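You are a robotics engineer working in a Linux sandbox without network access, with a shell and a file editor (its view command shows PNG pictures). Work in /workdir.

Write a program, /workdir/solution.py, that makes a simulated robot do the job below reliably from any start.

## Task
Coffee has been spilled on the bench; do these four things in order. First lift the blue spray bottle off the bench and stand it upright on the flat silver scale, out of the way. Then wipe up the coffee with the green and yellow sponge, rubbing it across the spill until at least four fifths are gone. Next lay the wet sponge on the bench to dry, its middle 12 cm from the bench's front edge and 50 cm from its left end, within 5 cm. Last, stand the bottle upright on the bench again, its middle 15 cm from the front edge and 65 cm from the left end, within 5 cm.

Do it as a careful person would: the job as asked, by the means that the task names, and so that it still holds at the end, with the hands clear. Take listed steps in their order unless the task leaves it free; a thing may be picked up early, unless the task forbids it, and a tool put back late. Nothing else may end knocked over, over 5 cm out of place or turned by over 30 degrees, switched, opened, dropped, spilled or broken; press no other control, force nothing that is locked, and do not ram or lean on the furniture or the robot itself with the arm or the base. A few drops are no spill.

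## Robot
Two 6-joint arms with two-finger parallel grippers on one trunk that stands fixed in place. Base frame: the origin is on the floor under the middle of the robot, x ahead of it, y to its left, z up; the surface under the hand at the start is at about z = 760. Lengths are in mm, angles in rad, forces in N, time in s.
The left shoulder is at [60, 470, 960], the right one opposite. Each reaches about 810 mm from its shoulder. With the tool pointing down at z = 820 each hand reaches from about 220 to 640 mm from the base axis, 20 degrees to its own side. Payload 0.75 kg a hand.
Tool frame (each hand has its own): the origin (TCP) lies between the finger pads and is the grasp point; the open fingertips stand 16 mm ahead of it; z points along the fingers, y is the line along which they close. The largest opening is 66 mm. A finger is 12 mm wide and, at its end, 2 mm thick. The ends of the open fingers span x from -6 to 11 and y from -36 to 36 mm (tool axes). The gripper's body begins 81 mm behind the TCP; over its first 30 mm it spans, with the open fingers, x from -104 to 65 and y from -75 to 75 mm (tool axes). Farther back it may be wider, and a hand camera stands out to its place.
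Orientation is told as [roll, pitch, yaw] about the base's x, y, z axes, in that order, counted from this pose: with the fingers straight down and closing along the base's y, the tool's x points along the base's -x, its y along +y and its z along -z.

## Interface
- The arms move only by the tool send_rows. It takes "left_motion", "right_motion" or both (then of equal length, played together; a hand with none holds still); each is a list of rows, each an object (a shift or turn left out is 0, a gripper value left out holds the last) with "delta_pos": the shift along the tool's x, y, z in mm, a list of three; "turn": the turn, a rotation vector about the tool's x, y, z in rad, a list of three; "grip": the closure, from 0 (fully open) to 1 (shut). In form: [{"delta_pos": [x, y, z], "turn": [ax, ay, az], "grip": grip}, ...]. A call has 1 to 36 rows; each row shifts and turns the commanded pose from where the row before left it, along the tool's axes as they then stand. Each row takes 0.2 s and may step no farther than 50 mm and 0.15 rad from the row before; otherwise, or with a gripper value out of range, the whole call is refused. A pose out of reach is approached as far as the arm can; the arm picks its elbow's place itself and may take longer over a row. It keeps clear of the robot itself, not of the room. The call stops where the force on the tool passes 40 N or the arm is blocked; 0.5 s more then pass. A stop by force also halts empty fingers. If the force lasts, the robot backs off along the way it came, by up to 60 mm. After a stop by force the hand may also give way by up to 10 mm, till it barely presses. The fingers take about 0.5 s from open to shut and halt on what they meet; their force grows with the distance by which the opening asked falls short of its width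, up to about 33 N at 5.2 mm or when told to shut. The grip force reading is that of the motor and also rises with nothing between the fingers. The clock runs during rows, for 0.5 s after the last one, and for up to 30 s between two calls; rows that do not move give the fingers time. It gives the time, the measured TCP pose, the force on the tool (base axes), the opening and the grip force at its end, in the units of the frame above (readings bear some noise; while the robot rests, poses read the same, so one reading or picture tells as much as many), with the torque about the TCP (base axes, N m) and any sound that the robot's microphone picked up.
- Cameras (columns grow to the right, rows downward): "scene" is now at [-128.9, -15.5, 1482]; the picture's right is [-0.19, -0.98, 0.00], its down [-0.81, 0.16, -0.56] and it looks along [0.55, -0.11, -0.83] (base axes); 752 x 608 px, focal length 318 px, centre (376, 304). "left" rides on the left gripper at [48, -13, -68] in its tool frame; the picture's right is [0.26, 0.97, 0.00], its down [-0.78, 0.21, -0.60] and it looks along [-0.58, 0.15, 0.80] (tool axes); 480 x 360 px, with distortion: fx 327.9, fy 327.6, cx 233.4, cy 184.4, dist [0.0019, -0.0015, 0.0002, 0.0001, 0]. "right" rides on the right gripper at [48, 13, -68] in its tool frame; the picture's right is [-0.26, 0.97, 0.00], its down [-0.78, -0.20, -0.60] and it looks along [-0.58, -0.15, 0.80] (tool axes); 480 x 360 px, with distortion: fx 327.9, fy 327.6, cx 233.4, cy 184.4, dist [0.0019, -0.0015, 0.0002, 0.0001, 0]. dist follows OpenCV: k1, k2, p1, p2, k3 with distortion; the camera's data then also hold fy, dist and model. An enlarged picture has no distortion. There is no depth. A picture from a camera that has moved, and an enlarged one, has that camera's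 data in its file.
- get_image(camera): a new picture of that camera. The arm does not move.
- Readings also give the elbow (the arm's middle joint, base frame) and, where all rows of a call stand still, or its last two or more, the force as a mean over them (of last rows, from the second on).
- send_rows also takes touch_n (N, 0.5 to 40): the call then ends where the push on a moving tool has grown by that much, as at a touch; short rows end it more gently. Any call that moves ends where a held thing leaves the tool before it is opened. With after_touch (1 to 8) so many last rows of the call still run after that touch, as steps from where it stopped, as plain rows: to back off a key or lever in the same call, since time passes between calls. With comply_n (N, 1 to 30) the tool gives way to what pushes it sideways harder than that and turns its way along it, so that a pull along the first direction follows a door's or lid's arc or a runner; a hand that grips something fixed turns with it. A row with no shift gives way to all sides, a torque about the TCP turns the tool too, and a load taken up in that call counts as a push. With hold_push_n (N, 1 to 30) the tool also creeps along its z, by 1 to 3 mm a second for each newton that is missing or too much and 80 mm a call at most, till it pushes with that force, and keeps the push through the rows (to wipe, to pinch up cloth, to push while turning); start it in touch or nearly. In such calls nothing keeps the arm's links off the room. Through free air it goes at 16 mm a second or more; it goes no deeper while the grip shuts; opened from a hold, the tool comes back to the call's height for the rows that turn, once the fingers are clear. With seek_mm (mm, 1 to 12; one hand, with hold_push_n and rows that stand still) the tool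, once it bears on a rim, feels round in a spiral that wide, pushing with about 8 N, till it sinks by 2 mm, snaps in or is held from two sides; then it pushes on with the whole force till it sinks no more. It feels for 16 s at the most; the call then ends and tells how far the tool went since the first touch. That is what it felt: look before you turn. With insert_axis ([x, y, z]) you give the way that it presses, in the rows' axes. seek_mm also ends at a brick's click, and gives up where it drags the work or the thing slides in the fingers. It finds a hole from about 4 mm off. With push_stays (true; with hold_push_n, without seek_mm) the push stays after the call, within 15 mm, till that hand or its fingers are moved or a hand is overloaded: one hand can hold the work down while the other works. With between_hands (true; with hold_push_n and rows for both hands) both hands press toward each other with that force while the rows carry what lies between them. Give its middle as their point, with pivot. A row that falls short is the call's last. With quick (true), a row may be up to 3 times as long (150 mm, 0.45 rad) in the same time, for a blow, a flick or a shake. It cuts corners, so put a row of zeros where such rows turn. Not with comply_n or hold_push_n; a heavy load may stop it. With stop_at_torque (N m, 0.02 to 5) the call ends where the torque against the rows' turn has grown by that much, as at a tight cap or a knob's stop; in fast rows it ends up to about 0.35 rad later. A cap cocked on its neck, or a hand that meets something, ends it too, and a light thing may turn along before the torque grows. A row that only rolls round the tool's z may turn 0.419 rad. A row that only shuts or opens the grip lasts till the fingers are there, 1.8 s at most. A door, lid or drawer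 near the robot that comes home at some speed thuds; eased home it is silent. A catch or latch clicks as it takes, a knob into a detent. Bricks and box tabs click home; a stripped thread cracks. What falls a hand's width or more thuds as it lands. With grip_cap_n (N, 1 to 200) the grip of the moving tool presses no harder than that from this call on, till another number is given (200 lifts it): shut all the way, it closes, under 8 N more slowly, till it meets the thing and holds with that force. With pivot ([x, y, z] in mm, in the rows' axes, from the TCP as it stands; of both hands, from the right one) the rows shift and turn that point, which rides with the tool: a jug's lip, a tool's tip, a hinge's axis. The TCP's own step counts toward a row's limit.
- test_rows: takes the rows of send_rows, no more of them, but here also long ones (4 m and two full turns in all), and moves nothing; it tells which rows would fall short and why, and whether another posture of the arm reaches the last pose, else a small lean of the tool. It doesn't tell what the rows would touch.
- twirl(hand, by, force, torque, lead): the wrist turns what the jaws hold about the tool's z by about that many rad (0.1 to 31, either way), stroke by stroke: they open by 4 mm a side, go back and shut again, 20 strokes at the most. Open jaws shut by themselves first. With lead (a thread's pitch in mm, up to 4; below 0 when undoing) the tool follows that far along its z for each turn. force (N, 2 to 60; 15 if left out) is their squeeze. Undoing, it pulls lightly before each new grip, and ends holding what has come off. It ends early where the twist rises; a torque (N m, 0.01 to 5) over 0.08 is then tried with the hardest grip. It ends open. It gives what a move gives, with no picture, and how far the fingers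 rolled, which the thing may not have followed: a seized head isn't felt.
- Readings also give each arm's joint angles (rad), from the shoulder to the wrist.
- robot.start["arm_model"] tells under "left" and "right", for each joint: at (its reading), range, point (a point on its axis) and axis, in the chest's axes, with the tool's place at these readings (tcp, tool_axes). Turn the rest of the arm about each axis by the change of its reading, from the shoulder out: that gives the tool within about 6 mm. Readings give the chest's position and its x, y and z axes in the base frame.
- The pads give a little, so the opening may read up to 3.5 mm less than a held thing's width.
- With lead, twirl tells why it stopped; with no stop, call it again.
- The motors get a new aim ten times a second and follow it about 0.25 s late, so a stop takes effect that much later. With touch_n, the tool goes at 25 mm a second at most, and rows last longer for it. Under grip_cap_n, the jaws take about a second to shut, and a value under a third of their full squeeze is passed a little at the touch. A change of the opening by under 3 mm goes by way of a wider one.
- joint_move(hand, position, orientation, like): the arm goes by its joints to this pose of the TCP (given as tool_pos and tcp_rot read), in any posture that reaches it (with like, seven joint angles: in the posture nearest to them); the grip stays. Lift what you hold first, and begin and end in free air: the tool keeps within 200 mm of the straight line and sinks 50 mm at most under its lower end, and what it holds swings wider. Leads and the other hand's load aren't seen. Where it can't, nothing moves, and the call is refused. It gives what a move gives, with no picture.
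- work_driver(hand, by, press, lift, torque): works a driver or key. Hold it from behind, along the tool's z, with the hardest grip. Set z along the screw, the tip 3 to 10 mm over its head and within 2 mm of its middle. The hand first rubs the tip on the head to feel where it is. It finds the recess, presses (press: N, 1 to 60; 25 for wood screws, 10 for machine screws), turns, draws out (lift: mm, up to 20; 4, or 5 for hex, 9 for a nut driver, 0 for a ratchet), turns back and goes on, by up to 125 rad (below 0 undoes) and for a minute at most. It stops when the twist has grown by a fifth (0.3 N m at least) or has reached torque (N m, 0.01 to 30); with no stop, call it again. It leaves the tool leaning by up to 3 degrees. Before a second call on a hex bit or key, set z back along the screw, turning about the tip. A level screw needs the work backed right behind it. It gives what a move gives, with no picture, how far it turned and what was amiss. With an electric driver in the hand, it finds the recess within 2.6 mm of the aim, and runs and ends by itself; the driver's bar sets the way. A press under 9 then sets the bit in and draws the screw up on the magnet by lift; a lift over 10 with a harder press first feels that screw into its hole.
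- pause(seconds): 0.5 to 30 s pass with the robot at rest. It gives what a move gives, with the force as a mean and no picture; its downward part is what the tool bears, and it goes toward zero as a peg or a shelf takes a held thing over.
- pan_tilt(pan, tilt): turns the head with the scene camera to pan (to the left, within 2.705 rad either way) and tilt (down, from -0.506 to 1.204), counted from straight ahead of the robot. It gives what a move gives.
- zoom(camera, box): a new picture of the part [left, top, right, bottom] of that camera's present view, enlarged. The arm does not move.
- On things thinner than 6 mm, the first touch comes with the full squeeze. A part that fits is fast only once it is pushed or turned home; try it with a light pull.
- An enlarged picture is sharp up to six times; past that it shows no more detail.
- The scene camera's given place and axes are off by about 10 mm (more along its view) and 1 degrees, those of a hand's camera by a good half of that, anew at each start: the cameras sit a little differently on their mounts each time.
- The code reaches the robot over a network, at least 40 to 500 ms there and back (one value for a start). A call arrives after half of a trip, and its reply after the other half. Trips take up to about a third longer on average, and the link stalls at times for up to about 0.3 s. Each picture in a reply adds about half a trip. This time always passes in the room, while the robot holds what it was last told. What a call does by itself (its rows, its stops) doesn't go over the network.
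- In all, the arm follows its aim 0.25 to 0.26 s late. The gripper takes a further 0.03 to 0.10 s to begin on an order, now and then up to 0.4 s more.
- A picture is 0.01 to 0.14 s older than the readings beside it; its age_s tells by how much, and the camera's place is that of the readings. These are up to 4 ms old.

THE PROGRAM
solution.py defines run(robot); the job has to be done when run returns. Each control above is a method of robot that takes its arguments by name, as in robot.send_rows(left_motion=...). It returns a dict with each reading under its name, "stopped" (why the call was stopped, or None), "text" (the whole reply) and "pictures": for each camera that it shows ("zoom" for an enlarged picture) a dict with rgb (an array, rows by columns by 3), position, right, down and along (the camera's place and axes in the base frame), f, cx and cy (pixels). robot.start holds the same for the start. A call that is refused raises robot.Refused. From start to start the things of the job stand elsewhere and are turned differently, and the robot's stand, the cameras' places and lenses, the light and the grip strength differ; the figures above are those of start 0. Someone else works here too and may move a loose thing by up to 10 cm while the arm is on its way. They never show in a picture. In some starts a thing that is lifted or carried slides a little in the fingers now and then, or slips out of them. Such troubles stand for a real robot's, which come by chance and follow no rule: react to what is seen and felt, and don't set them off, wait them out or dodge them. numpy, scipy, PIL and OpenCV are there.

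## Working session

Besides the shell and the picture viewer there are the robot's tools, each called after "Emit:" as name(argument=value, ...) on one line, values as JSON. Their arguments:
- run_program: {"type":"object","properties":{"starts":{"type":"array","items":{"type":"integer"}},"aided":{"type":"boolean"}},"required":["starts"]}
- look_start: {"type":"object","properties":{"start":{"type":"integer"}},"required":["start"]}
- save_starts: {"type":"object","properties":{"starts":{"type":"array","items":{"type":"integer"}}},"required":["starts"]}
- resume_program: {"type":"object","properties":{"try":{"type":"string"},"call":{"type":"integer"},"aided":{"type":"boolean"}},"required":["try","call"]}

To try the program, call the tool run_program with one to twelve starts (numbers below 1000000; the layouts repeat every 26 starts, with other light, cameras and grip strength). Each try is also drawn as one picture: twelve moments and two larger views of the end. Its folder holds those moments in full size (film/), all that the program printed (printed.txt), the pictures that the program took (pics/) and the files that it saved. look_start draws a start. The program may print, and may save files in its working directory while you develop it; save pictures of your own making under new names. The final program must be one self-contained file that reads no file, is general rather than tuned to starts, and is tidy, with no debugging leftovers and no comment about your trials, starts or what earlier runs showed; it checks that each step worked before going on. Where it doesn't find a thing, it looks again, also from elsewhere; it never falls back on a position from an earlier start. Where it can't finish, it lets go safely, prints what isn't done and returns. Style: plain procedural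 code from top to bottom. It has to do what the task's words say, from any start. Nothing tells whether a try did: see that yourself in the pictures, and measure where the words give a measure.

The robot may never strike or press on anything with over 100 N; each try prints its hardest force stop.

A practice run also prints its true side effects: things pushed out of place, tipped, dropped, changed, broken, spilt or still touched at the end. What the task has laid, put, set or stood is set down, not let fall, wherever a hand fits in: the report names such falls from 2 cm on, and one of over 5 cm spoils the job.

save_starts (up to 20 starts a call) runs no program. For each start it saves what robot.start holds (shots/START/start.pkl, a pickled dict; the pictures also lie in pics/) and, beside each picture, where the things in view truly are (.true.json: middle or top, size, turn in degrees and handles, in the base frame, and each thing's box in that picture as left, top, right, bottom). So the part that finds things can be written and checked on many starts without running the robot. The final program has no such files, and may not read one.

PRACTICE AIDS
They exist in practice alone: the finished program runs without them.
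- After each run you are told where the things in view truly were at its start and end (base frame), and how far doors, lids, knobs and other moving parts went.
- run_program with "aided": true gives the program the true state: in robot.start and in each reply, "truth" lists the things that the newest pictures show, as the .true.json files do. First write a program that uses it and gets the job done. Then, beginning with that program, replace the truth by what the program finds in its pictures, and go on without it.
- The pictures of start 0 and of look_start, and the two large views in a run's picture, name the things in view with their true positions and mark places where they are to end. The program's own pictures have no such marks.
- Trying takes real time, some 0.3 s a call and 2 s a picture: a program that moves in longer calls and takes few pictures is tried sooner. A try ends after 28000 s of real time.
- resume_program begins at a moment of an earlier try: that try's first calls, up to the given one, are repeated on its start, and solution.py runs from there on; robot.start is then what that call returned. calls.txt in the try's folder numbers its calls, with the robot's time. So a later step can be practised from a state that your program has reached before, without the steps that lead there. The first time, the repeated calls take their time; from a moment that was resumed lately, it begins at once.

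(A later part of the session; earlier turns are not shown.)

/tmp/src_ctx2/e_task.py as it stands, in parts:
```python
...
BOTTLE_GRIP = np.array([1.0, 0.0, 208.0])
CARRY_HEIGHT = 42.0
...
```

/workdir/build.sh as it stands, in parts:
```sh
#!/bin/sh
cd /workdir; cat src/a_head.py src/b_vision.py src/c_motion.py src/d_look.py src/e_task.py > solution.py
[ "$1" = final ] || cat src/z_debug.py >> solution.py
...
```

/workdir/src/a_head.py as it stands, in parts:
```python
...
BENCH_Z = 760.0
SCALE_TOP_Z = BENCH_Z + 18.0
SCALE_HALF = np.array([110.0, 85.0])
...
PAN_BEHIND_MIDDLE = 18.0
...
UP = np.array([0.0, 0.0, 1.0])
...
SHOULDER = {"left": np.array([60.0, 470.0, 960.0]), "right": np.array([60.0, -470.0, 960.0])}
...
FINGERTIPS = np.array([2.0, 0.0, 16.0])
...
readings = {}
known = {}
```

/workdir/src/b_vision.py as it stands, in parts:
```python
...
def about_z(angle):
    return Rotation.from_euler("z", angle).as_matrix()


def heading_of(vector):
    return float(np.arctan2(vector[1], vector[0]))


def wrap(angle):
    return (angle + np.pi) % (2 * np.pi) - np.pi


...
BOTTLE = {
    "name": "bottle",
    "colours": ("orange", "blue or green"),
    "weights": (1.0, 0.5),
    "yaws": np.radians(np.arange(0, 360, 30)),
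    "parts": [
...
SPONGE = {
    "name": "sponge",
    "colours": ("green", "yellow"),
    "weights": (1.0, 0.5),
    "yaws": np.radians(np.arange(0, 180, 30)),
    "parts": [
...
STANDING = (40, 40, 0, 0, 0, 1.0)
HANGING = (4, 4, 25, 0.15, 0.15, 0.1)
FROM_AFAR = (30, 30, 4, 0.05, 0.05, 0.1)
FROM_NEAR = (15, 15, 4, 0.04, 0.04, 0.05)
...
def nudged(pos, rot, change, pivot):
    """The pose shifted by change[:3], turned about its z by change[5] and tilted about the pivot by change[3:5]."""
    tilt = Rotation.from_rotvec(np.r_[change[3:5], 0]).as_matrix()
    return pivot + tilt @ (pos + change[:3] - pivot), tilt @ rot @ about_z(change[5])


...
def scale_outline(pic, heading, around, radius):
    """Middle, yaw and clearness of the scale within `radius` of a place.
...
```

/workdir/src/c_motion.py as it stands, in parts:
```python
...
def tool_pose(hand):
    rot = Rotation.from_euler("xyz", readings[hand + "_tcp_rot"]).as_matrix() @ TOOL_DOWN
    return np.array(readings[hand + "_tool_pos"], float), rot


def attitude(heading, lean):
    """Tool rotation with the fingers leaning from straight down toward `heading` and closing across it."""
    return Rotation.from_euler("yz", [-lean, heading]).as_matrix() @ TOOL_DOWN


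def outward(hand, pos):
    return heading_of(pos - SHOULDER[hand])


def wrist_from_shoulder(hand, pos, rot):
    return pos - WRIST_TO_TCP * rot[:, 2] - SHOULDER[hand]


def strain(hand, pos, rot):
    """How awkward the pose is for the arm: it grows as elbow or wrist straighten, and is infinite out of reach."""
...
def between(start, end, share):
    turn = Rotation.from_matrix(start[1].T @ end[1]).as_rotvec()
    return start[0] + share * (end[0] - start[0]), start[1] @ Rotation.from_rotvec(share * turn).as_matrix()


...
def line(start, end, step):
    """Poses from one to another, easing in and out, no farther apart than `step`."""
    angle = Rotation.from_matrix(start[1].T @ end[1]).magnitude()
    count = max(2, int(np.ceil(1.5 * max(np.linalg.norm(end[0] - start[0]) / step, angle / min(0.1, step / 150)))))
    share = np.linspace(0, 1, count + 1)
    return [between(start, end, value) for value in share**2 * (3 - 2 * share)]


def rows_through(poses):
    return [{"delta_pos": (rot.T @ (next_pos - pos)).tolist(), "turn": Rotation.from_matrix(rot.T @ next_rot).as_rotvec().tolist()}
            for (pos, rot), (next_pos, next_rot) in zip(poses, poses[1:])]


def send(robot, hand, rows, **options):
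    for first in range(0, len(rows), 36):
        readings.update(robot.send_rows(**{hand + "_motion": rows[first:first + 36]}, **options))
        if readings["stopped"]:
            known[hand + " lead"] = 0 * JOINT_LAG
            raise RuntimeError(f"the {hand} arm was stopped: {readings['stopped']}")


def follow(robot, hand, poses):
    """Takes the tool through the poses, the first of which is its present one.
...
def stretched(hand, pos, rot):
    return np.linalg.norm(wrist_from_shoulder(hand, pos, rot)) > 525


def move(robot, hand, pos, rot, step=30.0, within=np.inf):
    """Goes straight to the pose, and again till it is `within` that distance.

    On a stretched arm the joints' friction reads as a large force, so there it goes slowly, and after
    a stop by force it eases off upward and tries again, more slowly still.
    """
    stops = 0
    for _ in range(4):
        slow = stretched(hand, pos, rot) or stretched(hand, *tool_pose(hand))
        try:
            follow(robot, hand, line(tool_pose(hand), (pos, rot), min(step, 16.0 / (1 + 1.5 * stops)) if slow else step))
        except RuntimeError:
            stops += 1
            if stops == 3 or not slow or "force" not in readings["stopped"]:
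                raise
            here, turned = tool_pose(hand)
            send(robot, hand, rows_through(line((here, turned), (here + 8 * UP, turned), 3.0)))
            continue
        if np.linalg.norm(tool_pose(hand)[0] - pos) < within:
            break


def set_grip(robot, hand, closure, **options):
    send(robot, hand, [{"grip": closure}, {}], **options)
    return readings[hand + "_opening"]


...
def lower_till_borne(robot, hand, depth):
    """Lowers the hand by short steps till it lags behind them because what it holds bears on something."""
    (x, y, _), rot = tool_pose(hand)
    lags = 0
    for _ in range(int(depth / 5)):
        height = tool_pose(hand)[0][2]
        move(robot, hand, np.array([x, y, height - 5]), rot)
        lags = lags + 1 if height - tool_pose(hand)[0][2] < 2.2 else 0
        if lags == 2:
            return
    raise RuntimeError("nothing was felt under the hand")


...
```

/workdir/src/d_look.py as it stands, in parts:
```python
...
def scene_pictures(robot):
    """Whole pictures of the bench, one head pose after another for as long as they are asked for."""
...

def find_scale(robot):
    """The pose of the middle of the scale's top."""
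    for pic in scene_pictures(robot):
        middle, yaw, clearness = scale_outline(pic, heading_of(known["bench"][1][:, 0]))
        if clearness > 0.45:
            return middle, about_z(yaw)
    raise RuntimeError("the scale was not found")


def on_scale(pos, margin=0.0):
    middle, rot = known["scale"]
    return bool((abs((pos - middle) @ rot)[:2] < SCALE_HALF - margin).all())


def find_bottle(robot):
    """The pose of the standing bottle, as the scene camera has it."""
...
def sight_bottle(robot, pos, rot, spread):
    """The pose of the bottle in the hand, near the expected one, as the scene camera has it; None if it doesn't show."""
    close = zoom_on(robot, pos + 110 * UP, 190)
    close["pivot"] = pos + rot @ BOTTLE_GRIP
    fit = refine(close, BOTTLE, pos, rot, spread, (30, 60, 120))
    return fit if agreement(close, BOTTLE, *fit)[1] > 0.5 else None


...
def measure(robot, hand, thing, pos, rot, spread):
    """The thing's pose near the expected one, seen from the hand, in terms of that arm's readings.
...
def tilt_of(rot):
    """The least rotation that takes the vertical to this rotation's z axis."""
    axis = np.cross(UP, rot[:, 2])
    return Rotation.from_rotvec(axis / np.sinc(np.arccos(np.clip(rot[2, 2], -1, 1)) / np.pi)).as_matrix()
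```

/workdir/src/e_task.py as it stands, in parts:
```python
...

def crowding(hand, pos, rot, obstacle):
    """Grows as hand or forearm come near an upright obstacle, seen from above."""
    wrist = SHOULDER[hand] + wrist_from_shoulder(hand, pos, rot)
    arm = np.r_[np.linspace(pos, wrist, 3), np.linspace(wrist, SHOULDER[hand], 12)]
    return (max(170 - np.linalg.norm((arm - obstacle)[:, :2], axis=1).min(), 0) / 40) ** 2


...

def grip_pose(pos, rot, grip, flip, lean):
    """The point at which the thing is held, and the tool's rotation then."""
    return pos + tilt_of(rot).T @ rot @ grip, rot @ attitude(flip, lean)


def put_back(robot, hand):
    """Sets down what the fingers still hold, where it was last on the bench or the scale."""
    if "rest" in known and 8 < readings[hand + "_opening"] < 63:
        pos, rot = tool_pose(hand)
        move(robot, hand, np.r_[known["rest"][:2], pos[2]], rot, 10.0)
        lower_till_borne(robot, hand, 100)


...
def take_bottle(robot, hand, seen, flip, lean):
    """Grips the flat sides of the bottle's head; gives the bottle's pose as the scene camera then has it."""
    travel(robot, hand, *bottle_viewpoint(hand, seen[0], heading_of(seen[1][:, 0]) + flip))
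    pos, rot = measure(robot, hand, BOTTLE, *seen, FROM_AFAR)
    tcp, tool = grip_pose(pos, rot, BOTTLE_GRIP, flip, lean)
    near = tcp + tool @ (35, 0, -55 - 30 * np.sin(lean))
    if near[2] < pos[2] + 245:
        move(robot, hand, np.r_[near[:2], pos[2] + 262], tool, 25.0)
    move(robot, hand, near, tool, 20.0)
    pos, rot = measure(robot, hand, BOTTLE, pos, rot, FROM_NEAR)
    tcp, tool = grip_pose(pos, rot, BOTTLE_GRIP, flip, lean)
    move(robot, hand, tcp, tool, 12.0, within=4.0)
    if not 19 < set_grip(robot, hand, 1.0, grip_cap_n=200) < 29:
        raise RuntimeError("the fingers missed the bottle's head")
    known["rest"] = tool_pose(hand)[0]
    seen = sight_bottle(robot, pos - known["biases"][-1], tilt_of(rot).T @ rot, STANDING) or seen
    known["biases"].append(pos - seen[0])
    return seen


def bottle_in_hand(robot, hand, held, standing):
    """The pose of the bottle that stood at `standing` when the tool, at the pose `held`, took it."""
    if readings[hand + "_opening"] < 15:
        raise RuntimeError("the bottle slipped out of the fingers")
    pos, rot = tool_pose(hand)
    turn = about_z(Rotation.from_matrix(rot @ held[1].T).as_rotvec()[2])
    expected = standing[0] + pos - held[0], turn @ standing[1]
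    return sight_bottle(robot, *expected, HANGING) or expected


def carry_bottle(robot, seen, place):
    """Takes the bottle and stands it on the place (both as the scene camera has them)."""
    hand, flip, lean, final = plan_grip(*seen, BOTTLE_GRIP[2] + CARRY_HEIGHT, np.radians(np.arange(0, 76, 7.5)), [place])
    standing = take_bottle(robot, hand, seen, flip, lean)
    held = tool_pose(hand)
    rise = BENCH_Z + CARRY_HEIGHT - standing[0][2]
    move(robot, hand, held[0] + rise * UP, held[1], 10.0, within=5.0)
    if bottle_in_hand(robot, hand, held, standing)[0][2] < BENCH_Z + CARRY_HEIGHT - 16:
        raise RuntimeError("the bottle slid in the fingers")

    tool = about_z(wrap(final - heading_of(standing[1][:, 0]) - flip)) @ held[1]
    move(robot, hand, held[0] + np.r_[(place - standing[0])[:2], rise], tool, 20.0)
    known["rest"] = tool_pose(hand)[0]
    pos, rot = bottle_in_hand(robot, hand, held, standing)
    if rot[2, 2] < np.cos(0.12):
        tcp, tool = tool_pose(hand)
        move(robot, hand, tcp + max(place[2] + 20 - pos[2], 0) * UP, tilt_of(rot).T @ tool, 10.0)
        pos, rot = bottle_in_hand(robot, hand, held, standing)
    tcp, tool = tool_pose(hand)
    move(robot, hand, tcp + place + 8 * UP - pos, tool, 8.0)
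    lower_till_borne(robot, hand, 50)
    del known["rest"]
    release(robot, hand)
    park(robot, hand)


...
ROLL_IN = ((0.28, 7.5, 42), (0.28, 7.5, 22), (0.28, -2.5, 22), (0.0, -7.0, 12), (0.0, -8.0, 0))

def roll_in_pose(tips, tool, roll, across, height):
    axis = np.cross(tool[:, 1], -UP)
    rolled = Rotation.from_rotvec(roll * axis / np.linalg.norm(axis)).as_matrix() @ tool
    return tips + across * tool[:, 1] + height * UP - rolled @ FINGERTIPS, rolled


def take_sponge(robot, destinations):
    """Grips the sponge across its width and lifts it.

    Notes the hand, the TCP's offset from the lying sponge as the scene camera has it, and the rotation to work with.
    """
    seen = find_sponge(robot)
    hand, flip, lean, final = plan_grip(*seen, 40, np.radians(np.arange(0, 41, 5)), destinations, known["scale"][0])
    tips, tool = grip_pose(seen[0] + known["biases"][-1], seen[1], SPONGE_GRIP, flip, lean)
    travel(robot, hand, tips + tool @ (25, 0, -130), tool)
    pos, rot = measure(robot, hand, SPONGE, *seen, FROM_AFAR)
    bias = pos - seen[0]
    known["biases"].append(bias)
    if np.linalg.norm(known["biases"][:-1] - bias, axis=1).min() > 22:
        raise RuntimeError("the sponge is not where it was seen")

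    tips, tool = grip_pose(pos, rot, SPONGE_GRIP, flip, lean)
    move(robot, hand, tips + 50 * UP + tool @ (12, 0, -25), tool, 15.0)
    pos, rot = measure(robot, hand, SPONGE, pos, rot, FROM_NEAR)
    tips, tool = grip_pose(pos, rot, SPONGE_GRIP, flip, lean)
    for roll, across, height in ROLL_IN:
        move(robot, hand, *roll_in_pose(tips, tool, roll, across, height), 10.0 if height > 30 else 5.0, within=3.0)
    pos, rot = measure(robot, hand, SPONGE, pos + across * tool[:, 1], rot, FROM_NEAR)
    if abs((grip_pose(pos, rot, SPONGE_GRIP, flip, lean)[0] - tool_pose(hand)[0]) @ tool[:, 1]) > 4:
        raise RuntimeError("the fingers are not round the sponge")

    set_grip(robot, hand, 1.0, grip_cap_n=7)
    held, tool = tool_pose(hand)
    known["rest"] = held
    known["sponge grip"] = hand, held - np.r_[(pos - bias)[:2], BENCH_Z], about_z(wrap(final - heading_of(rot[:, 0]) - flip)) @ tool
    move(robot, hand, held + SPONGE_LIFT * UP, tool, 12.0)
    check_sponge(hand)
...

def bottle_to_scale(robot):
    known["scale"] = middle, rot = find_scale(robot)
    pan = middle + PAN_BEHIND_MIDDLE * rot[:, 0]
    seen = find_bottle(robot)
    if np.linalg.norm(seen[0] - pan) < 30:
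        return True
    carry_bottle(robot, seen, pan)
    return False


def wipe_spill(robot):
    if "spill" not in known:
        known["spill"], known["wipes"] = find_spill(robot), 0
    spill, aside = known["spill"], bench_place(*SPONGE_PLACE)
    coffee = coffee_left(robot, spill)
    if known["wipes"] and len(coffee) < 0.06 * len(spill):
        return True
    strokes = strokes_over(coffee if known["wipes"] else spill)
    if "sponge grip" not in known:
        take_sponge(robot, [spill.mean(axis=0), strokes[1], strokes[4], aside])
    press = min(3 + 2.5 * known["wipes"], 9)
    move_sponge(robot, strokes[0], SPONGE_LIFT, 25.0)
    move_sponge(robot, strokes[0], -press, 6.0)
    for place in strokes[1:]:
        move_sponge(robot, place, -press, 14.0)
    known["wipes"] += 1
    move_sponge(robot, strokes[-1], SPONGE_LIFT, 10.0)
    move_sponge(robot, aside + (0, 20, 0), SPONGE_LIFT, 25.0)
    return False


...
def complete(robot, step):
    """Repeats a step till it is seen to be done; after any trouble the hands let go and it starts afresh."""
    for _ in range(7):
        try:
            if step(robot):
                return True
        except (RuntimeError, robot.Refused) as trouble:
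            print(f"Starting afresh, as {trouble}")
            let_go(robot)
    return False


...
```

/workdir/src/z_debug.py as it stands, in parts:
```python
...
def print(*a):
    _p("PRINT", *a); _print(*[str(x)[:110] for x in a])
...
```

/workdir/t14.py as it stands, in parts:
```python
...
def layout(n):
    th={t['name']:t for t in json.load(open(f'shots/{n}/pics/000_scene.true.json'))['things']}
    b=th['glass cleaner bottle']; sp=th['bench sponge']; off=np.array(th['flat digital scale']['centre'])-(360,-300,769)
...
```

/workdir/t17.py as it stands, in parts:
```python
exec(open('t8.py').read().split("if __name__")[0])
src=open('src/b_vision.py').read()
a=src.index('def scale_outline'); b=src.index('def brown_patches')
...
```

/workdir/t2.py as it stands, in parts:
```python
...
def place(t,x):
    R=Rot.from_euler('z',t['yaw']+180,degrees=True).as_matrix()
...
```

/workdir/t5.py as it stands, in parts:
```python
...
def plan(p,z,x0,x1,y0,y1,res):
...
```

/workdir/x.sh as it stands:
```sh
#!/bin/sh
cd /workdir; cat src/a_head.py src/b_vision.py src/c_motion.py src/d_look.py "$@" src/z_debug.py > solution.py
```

```bash
cd /workdir; python3 - <<'E'
p='src/e_task.py'; s=open(p).read()
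a=s.index('def crowding('); b=s.index('def grip_pose(')
s=s[:a]+'''def awkwardness(hand, pos, rot, thing, lifting):
    """The arm's strain, plus the bottle's weight far out on the arm, or a sponge arm's nearness to the scale."""
    if thing is BOTTLE:
        excess = (np.linalg.norm((pos - SHOULDER[hand])[:2]) - (610 if lifting else 645)) / 30
    else:
        wrist = SHOULDER[hand] + wrist_from_shoulder(hand, pos, rot)
        arm = np.r_[np.linspace(pos, wrist, 3), np.linspace(wrist, SHOULDER[hand], 12)]
        excess = (170 - np.linalg.norm((arm - known["scale"][0])[:, :2], axis=1).min()) / 40
    return strain(hand, pos, rot) + max(excess, 0) ** 2


def plan_grip(thing, pos, rot, destinations, finals=np.radians(np.arange(-180, 180, 15))):
    """The easiest way to grip the thing across its y axis and carry it to the destinations.

    Gives its cost, the hand, the tool's turn from the thing (0 or pi), its lean and its heading at the destinations.
    """
    best = (np.inf,)
    height = BENCH_Z + thing["carried at"]
    for hand, flip, lean in itertools.product(SHOULDER, (0.0, np.pi), np.linspace(0, thing["most lean"], 9)):
        heading = heading_of(rot[:, 0]) + flip
        start = np.r_[pos[:2], height], attitude(heading, lean)
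        first, lean_cost = awkwardness(hand, *start, thing, True), 0.6 * lean / thing["most lean"]
        if abs(wrap(heading - outward(hand, pos))) > np.radians(110) or first + lean_cost > best[0]:
            continue
        for final in finals[abs(wrap(finals - outward(hand, destinations[0]))) < np.pi / 2]:
            ends = [(np.r_[place[:2], height], attitude(final, lean)) for place in destinations]
            way = [awkwardness(hand, *between(start, end, share), thing, False) for end in ends for share in (0.3, 0.7, 1.0)]
            turning = 0.07 * abs(wrap(final - heading)) + 0.03 * abs(wrap(final - outward(hand, destinations[0])))
            best = min(best, (max(first, *way) + lean_cost + turning, hand, flip, lean, final))
    return best


'''+s[b:]
a=s.index('    seen = sight_bottle(robot, pos - known'); b=s.index('def bottle_in_hand(')
s=s[:a]+'''    guess = np.r_[(pos - known["biases"][-1])[:2], seen[0][2]], tilt_of(rot).T @ rot
    seen = sight_bottle(robot, *guess, GRIPPED) or (seen[0], guess[1])
    known["biases"].append(pos - seen[0])
    return seen


'''+s[b:]
a=s.index('def carry_bottle('); b=s.index('    if bottle_in_hand(robot, hand, held, standing)[0][2] <')
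s=s[:a]+'''def carry_bottle(robot, seen, place, plan):
    """Takes the bottle and stands it on the place (both as the scene camera has them)."""
    if plan[0] == np.inf:
        raise RuntimeError("neither arm reaches the bottle")
    _, hand, flip, lean, final = plan
    standing = take_bottle(robot, hand, seen, flip, lean)
    held = tool_pose(hand)
    rise = BENCH_Z + CARRY_HEIGHT - standing[0][2]
    move(robot, hand, held[0] + 12 * UP, held[1], 10.0)
    move(robot, hand, held[0] + rise * UP, held[1], 10.0, within=5.0)
'''+s[b:]
s=s.replace('''def roll_in_pose(tips, tool, roll, across, height):
    axis = np.cross(tool[:, 1], -UP)
    rolled = Rotation.from_rotvec(roll * axis / np.linalg.norm(axis)).as_matrix() @ tool
    return tips + across * tool[:, 1] + height * UP - rolled @ FINGERTIPS, rolled
''','''def roll_in(robot, hand, tips, tool):
    """Brings the open fingers down round the sponge, the one nearer the shoulder first; gives how far it was nudged."""
    side = tool[:, 1] * np.sign(tool[:, 1] @ (SHOULDER[hand] - tips))
    for roll, across, height in ROLL_IN:
        rolled = Rotation.from_rotvec(roll * np.cross(UP, side)).as_matrix() @ tool
        pos = tips + across * side + height * UP - rolled @ FINGERTIPS
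        move(robot, hand, pos, rolled, 10.0 if height > 30 else 5.0, within=3.0)
    return across * side
''')
s=s.replace('''    for roll, across, height in ROLL_IN:
        move(robot, hand, *roll_in_pose(tips, tool, roll, across, height), 10.0 if height > 30 else 5.0, within=3.0)
    pos, rot = measure(robot, hand, SPONGE, pos + across * tool[:, 1], rot, FROM_NEAR)
''','''    pos, rot = measure(robot, hand, SPONGE, pos + roll_in(robot, hand, tips, tool), rot, FROM_NEAR)
''')
s=s.replace('''    hand, flip, lean, final = plan_grip(*seen, 40, np.radians(np.arange(0, 41, 5)), destinations, known["scale"][0])
''','''    plan = plan_grip(SPONGE, *seen, destinations)
    if plan[0] == np.inf:
        raise RuntimeError("neither arm reaches the sponge")
    _, hand, flip, lean, final = plan
''')
a=s.index('def bottle_to_scale('); b=s.index('def wipe_spill(')
s=s[:a]+'''def bottle_to_scale(robot):
    known["scale"] = middle, rot = find_scale(robot)
    pan = middle + PAN_BEHIND_MIDDLE * rot[:, 0]
    seen = find_bottle(robot)
    if np.linalg.norm(seen[0] - pan) < 30:
        return True
    # If one arm is hard put to go all the way, the bottle is first stood beside the scale, within easy reach of both.
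    beside = np.r_[pan[:2], BENCH_Z] + rot @ (15, np.copysign(SCALE_HALF[1] + 63, seen[0][1] - pan[1]), 0)
    direct = plan_grip(BOTTLE, *seen, [pan])
    first_leg = plan_grip(BOTTLE, *seen, [beside], np.radians([-90, 90]))
    if first_leg[0] + 0.5 < direct[0] and np.linalg.norm(seen[0] - beside) > 15:
        carry_bottle(robot, seen, beside, first_leg)
    else:
        carry_bottle(robot, seen, pan, direct)
    return False


'''+s[b:]
s=s.replace("    carry_bottle(robot, seen, place)\n","    carry_bottle(robot, seen, place, plan_grip(BOTTLE, *seen, [place]))\n")
s=s.replace("for _ in range(7):","for _ in range(8):")
open(p,'w').write(s)

p='src/b_vision.py'; s=open(p).read()
s=s.replace('''    "name": "bottle",
''','''    "name": "bottle",
    "carried at": BOTTLE_GRIP[2] + CARRY_HEIGHT,
    "most lean": np.radians(76),
''').replace('''    "name": "sponge",
''','''    "name": "sponge",
    "carried at": 40.0,
    "most lean": np.radians(40),
''').replace("HANGING = ","GRIPPED = (30, 30, 0, 0, 0, 0.03)\nHANGING = ")
open(p,'w').write(s)

p='src/d_look.py'; s=open(p).read()
a=s.index('def find_scale('); b=s.index('def on_scale(')
s=s[:a]+'''def find_scale(robot):
    """The pose of the middle of the scale's top; once it is known, only its surroundings are searched."""
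    around, radius = (known["scale"][0], 120) if "scale" in known else (np.array([400.0, 0.0, SCALE_TOP_Z]), 450)
    for pic in scene_pictures(robot):
        middle, yaw, clearness = scale_outline(pic, heading_of(known["bench"][1][:, 0]), around, radius)
        if clearness > 0.65:
            return middle, about_z(yaw)
    raise RuntimeError("the scale was not found")


'''+s[b:]
open(p,'w').write(s)

p='src/c_motion.py'; s=open(p).read()
a=s.index('    stops = 0\n'); b=s.index('def set_grip(')
s=s[:a]+'''    stops = runs = 0
    while runs < 4:
        slow = stretched(hand, pos, rot) or stretched(hand, *tool_pose(hand))
        try:
            follow(robot, hand, line(tool_pose(hand), (pos, rot), min(step, 16.0 / (1 + 1.5 * stops)) if slow else step))
        except RuntimeError:
            stops += 1
            if stops == 3 or not slow or "force" not in readings["stopped"]:
                raise
            here, turned = tool_pose(hand)
            send(robot, hand, rows_through(line((here, turned), (here + 8 * UP, turned), 3.0)))
            continue
        runs += 1
        if np.linalg.norm(tool_pose(hand)[0] - pos) < within:
            break


'''+s[b:]
s=s.replace('''        if lags == 2:
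            return
''','''        if lags == 5 or lags >= 2 and readings[hand + "_wrist_force"][2] > 7:
            return
''')
open(p,'w').write(s)
E
sed -i 's/lower_till_borne(robot, hand, 50)/lower_till_borne(robot, hand, 70)/; s/lower_till_borne(robot, hand, 100)/lower_till_borne(robot, hand, 120)/' src/e_task.py
cat > t12.py <<'E'
exec(open('t14.py').read().split("if __name__")[0])
def wr(h,p,z,hd,lean): return f"w{np.linalg.norm(wrist_from_shoulder(h,np.r_[p[:2],760+z],attitude(hd,lean))):.0f}r{np.linalg.norm((p-SHOULDER[h])[:2]):.0f}"
f=lambda r,p,rot,z,d:f'{r[1][0]}{int(r[2]>1)} c{r[0]:.1f} L{np.degrees(r[3]):2.0f} {wr(r[1],p,z,heading_of(rot[:,0])+r[2],r[3])}>{wr(r[1],d,z,r[4],r[3])}'
for n in range(26):
    off,(P,R),(S,Q),th=layout(n); t=time.time(); known['scale']=(off+(360,-300,778),np.eye(3))
    pan=off+(378,-300,778); g=off+(370,-100,760); bes=off+(393,-152,760); out=''
    r=plan_grip(BOTTLE,P,R,[pan]); r1=plan_grip(BOTTLE,P,R,[bes],np.radians([-90,90]))
    if r1[0]+.5<r[0] and np.linalg.norm(P-bes)>15:
        out+=f'({r[0]:.1f}) '+f(r1,P,R,248,bes)+' ++ '; P,R=bes,about_z(r1[4]-r1[2]); r=plan_grip(BOTTLE,P,R,[pan])
    out+=f(r,P,R,248,pan); R2=about_z(r[4]-r[2])
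    r2=plan_grip(BOTTLE,pan,R2,[g]); m=off+(310,-100,760); ds=[m,m+(-37,16,0),m+(37,-16,0),off+(340,50,760)]
    r3=plan_grip(SPONGE,S,Q,ds)
    print(n,out,'|',f(r2,pan,R2,248,g),'|',f(r3,S,Q,27,ds[2]))
E
python3 t12.py
```

```text
0 r1 c0.3 L38 w479r533>w356r361 | r1 c0.2 L19 w398r361>w486r483 | l1 c1.5 L40 w263r389>w533r653
1 r0 c0.7 L67 w509r528>w387r361 | r0 c0.2 L19 w424r361>w486r483 | l0 c1.3 L35 w473r475>w540r653
2 l1 c0.7 L76 w378r526>w477r653 | r0 c0.7 L76 w422r488>w472r649 | l1 c0.0 L 0 w377r376>w482r481
3 r0 c0.6 L67 w489r590>w353r417 | r0 c0.3 L38 w406r417>w486r563 | l0 c0.4 L15 w351r402>w513r564
4 r0 c0.5 L57 w490r576>w317r417 | r0 c0.4 L38 w372r417>w488r563 | l1 c0.4 L20 w355r394>w499r564
5 (3.6) l1 c0.7 L76 w419r601>w477r619 ++ r0 c0.3 L38 w490r534>w406r417 | r0 c0.3 L38 w406r417>w486r563 | l0 c0.4 L20 w381r380>w496r564
6 r0 c0.5 L48 w506r511>w401r361 | r0 c0.2 L19 w424r361>w486r483 | l0 c1.3 L35 w428r402>w540r653
7 r1 c0.3 L29 w492r514>w350r361 | r1 c0.2 L19 w380r361>w484r483 | r1 c1.1 L40 w534r640>w339r456
8 r0 c0.5 L38 w509r487>w409r361 | r0 c0.2 L19 w424r361>w486r483 | l1 c1.2 L35 w323r395>w540r653
9 r1 c0.6 L67 w501r571>w328r417 | r1 c0.4 L38 w391r417>w488r563 | l1 c0.4 L20 w458r526>w496r564
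10 (4.5) l1 c1.1 L76 w504r625>w483r608 ++ r0 c0.6 L67 w494r605>w413r488 | r0 c0.6 L67 w413r488>w481r632 | l1 c0.4 L15 w492r508>w500r551
11 r0 c0.8 L76 w513r582>w389r417 | r0 c0.4 L38 w433r417>w486r563 | l1 c0.4 L20 w389r431>w496r564
12 r1 c0.3 L29 w490r495>w396r361 | r1 c0.2 L19 w410r361>w486r483 | r1 c1.5 L40 w545r643>w339r456
13 (2.8) l1 c0.5 L48 w480r581>w500r578 ++ r0 c0.4 L48 w497r574>w405r451 | r0 c0.4 L48 w405r451>w493r605 | l0 c0.2 L10 w407r402>w490r522
14 r0 c0.3 L38 w480r518>w391r387 | r0 c0.3 L29 w408r387>w482r522 | l1 c0.8 L40 w429r473>w504r608
15 (3.1) l0 c1.0 L76 w526r607>w483r608 ++ r1 c0.6 L67 w494r605>w413r488 | r1 c0.6 L67 w413r488>w481r632 | l1 c0.3 L15 w447r497>w500r551
16 r0 c0.5 L57 w484r565>w369r417 | r0 c0.3 L38 w406r417>w486r563 | l0 c0.4 L20 w369r396>w496r564
17 r0 c0.3 L29 w489r487>w396r361 | r0 c0.2 L19 w410r361>w486r483 | l0 c1.5 L40 w362r415>w533r653
18 (8.0) l1 c0.8 L76 w509r591>w483r608 ++ r0 c0.6 L67 w494r605>w413r488 | r0 c0.6 L67 w413r488>w481r632 | l1 c0.3 L15 w494r522>w500r551
19 r1 c1.4 L67 w493r638>w335r488 | r1 c0.6 L67 w335r488>w490r632 | l0 c0.4 L15 w428r416>w500r551
20 r1 c0.4 L48 w489r574>w358r417 | r1 c0.3 L38 w383r417>w486r563 | l1 c0.5 L20 w464r482>w496r564
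21 r1 c0.5 L48 w500r599>w358r417 | r1 c0.3 L38 w383r417>w486r563 | l1 c0.4 L20 w410r444>w496r564
22 r0 c0.7 L67 w504r527>w390r387 | r0 c0.3 L29 w429r387>w482r522 | l1 c0.6 L30 w376r455>w511r608
23 (3.4) l1 c0.7 L76 w430r612>w477r619 ++ r0 c0.3 L38 w490r534>w406r417 | r0 c0.3 L38 w406r417>w486r563 | l1 c0.4 L20 w323r370>w496r564
24 r0 c0.5 L57 w483r576>w369r417 | r0 c0.3 L38 w406r417>w486r563 | l0 c0.4 L20 w376r386>w496r564
25 (1.5) l0 c0.6 L67 w494r578>w459r578 ++ r1 c0.4 L48 w497r574>w405r451 | r1 c0.4 L48 w405r451>w493r605 | l1 c0.2 L10 w406r419>w489r522
```

```bash
cd /workdir && ./build.sh && cat build.sh lg.sh && wc -l src/*.py && cat src/a_head.py src/c_motion.py
```

```text
#!/bin/sh
cd /workdir; cat src/a_head.py src/b_vision.py src/c_motion.py src/d_look.py src/e_task.py > solution.py
[ "$1" = final ] || cat src/z_debug.py >> solution.py
python3 -c "import ast;ast.parse(open('solution.py').read())"
#!/bin/sh
sed 's/RuntimeError//; s/ \+/ /g; s/\[ /[/g; s/\. / /g; s/\.\]/]/g; s/ \]/]/g; s/stopped in row/row/; s/the force on the tool passed its limit/FORCE/; s/ z \[0 0\]//; s/-0\b\([^.]\)/0\1/g; s/; the commanded pose.*//; s/(the readings are.*//' /workdir/runs/$1/log.txt | grep -v "find_bench" | cut -c1-175
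   48 src/a_head.py
  346 src/b_vision.py
  179 src/c_motion.py
  166 src/d_look.py
  306 src/e_task.py
   70 src/z_debug.py
 1115 total
"""Stand a spray bottle on the scale, wipe up a coffee spill, then put sponge and bottle in their places.

Lengths are in mm, angles in rad, all in the base frame unless a name says otherwise.
A pose is a position and a rotation matrix.
"""
import itertools

import cv2
import numpy as np
from scipy.ndimage import map_coordinates
from scipy.optimize import minimize
from scipy.spatial.transform import Rotation

# The task: places as (from the bench's front edge, from its left end).
SPONGE_PLACE = (120.0, 500.0)
BOTTLE_PLACE = (150.0, 650.0)

# The things.
BENCH_Z = 760.0
SCALE_TOP_Z = BENCH_Z + 18.0
SCALE_HALF = np.array([110.0, 85.0])
SCALE_MARKS = np.array([[-85.0, 0.0], [-85.0, -55.0]])
PAN_BEHIND_MIDDLE = 18.0
SPONGE_HALF = np.array([47.0, 32.3])
SPONGE_HEIGHT = 32.0

# Where the TCP holds the bottle and where the fingertips hold the sponge, in the things' own frames.
BOTTLE_GRIP = np.array([1.0, 0.0, 206.0])
SPONGE_GRIP = np.array([0.0, 0.0, 11.0])
CARRY_HEIGHT = 42.0
SPONGE_LIFT = 24.0

# The robot.
UP = np.array([0.0, 0.0, 1.0])
TOOL_DOWN = np.diag([-1.0, 1.0, -1.0])
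SHOULDER = {"left": np.array([60.0, 470.0, 960.0]), "right": np.array([60.0, -470.0, 960.0])}
PARK = {"left": np.array([310.0, 450.0, 1070.0]), "right": np.array([310.0, -500.0, 1070.0])}
TRAVEL_Z = 1050.0
UPPER_ARM, FOREARM, WRIST_TO_TCP = 306.0, 300.0, 200.0
JOINT_LAG = np.array([2.0, 14.0, 0.0, 7.0, 3.0, 3.0, 2.0]) / 1000
FINGERTIPS = np.array([2.0, 0.0, 16.0])
# Outline of one open finger in the tool frame, as the hand camera sees it.
FINGER_OUTLINE = np.array([[14.2, 45.3, -14], [7.2, 34.6, 16], [7.0, 33.3, 16], [-2.8, 33.3, 16], [-12.0, 35.4, -14]])

readings = {}
known = {}


# ---------------------------------------------------------------- moving

def tool_pose(hand):
    rot = Rotation.from_euler("xyz", readings[hand + "_tcp_rot"]).as_matrix() @ TOOL_DOWN
    return np.array(readings[hand + "_tool_pos"], float), rot


def attitude(heading, lean):
    """Tool rotation with the fingers leaning from straight down toward `heading` and closing across it."""
    return Rotation.from_euler("yz", [-lean, heading]).as_matrix() @ TOOL_DOWN


def outward(hand, pos):
    return heading_of(pos - SHOULDER[hand])


def wrist_from_shoulder(hand, pos, rot):
    return pos - WRIST_TO_TCP * rot[:, 2] - SHOULDER[hand]


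def strain(hand, pos, rot):
    """How awkward the pose is for the arm: it grows as elbow or wrist straighten, and is infinite out of reach."""
    wrist = wrist_from_shoulder(hand, pos, rot)
    distance, level = np.linalg.norm(wrist), np.linalg.norm(wrist[:2])
    if not 170 < distance < UPPER_ARM + FOREARM - 8:
        return np.inf
    slope = np.arcsin(wrist[2] / distance) - np.arccos((distance**2 + FOREARM**2 - UPPER_ARM**2) / (2 * distance * FOREARM))
    bend = np.arccos(np.r_[wrist[:2] / level * np.cos(slope), np.sin(slope)] @ rot[:, 2])
    excess = np.maximum([(distance - 480) / 80, (distance - 530) / 30, (0.4 - bend) / 0.25], 0)
    return excess @ excess if bend < 2.1 else np.inf


def between(start, end, share):
    turn = Rotation.from_matrix(start[1].T @ end[1]).as_rotvec()
    return start[0] + share * (end[0] - start[0]), start[1] @ Rotation.from_rotvec(share * turn).as_matrix()


def forward(hand, joints):
    """The tool's pose at these joint angles, and how it shifts and turns with each joint."""
    model = known["arms"][hand]
    shift, rot = np.array(readings["chest position"]), np.transpose(readings["chest axes"])
    points, axes = [], []
    for point, axis, turn in zip(np.array(model["point"]), np.array(model["axis"]), joints - model["at"]):
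        points.append(shift + rot @ point)
        axes.append(rot @ axis)
        rot = rot @ Rotation.from_rotvec(axis * turn).as_matrix()
        shift = points[-1] - rot @ point
    pos = shift + rot @ model["tcp"]
    return pos, rot @ np.transpose(model["tool_axes"]), np.c_[np.cross(axes, pos - points), axes].T


def joints_for(hand, pose, joints):
    """The joint angles, near the given ones, that put the tool at the pose."""
    weight = np.repeat([1 / WRIST_TO_TCP, 1.0], 3)
    for _ in range(3):
        pos, rot, slopes = forward(hand, joints)
        error = np.r_[pose[0] - pos, Rotation.from_matrix(pose[1] @ rot.T).as_rotvec()] * weight
        slopes = slopes * weight[:, None]
        joints = joints + slopes.T @ np.linalg.solve(slopes @ slopes.T + 1e-3 * np.eye(6), error)
    return joints


def present_joints(hand):
    return joints_for(hand, tool_pose(hand), np.array(readings[hand + "_joint angles"]))


def line(start, end, step):
    """Poses from one to another, easing in and out, no farther apart than `step`."""
    angle = Rotation.from_matrix(start[1].T @ end[1]).magnitude()
    count = max(2, int(np.ceil(1.5 * max(np.linalg.norm(end[0] - start[0]) / step, angle / min(0.1, step / 150)))))
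    share = np.linspace(0, 1, count + 1)
    return [between(start, end, value) for value in share**2 * (3 - 2 * share)]


def rows_through(poses):
    return [{"delta_pos": (rot.T @ (next_pos - pos)).tolist(), "turn": Rotation.from_matrix(rot.T @ next_rot).as_rotvec().tolist()}
            for (pos, rot), (next_pos, next_rot) in zip(poses, poses[1:])]


def send(robot, hand, rows, **options):
    for first in range(0, len(rows), 36):
        readings.update(robot.send_rows(**{hand + "_motion": rows[first:first + 36]}, **options))
        if readings["stopped"]:
            known[hand + " lead"] = 0 * JOINT_LAG
            raise RuntimeError(f"the {hand} arm was stopped: {readings['stopped']}")


def follow(robot, hand, poses):
    """Takes the tool through the poses, the first of which is its present one.

    Friction holds each joint some way behind its aim, so the aim leads by that much in the joint's direction of travel.
    """
    joints, lead = present_joints(hand), known.get(hand + " lead", 0 * JOINT_LAG)
    aims = []
    for pose in poses:
        before, joints = joints, joints_for(hand, pose, joints)
        lead = np.clip(lead + 10 * (joints - before), -JOINT_LAG, JOINT_LAG)
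        ahead = forward(hand, joints)[2] @ lead
        aims.append((pose[0] + ahead[:3], Rotation.from_rotvec(ahead[3:]).as_matrix() @ pose[1]))
    send(robot, hand, rows_through(aims))
    known[hand + " lead"] = np.clip(joints + lead - present_joints(hand), -JOINT_LAG, JOINT_LAG)


def stretched(hand, pos, rot):
    return np.linalg.norm(wrist_from_shoulder(hand, pos, rot)) > 525


def move(robot, hand, pos, rot, step=30.0, within=np.inf):
    """Goes straight to the pose, and again till it is `within` that distance.

    On a stretched arm the joints' friction reads as a large force, so there it goes slowly, and after
    a stop by force it eases off upward and tries again, more slowly still.
    """
    stops = runs = 0
    while runs < 4:
        slow = stretched(hand, pos, rot) or stretched(hand, *tool_pose(hand))
        try:
            follow(robot, hand, line(tool_pose(hand), (pos, rot), min(step, 16.0 / (1 + 1.5 * stops)) if slow else step))
        except RuntimeError:
            stops += 1
            if stops == 3 or not slow or "force" not in readings["stopped"]:
                raise
            here, turned = tool_pose(hand)
            send(robot, hand, rows_through(line((here, turned), (here + 8 * UP, turned), 3.0)))
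            continue
        runs += 1
        if np.linalg.norm(tool_pose(hand)[0] - pos) < within:
            break


def set_grip(robot, hand, closure, **options):
    send(robot, hand, [{"grip": closure}, {}], **options)
    return readings[hand + "_opening"]


def overhead(hand, pos, rot):
    """The place over pos at travelling height, drawn in toward the shoulder as far as the arm needs."""
    high = np.r_[pos[:2], max(pos[2], TRAVEL_Z)]
    inward = about_z(outward(hand, pos)) @ (-10, 0, 0)
    return min((high + count * inward for count in range(16)), key=lambda place: max(strain(hand, place, rot), 0.6))


def park(robot, hand):
    """Takes the empty hand up over everything and out to its own side."""
    pos, rot = tool_pose(hand)
    if np.linalg.norm(pos - PARK[hand]) > 30:
        if pos[2] < TRAVEL_Z - 15:
            move(robot, hand, overhead(hand, pos, rot), rot)
        move(robot, hand, PARK[hand], attitude(outward(hand, PARK[hand]), 0.0))


def travel(robot, hand, pos, rot):
    """Brings the parked hand to a pose from above."""
    if pos[2] < TRAVEL_Z - 40:
        move(robot, hand, overhead(hand, pos, rot), rot)
    move(robot, hand, pos, rot)


def lower_till_borne(robot, hand, depth):
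    """Lowers the hand by short steps till it lags behind them because what it holds bears on something."""
    (x, y, _), rot = tool_pose(hand)
    lags = 0
    for _ in range(int(depth / 5)):
        height = tool_pose(hand)[0][2]
        move(robot, hand, np.array([x, y, height - 5]), rot)
        lags = lags + 1 if height - tool_pose(hand)[0][2] < 2.2 else 0
        if lags == 5 or lags >= 2 and readings[hand + "_wrist_force"][2] > 7:
            return
    raise RuntimeError("nothing was felt under the hand")


def release(robot, hand):
    """Opens the fingers and draws them back along their length and upward."""
    set_grip(robot, hand, 0.0)
    pos, rot = tool_pose(hand)
    if pos[2] < TRAVEL_Z - 30:
        move(robot, hand, pos - rot @ (0, 0, 80 + 30 * rot[2, 2]) + 12 * UP, rot, 20.0)
```

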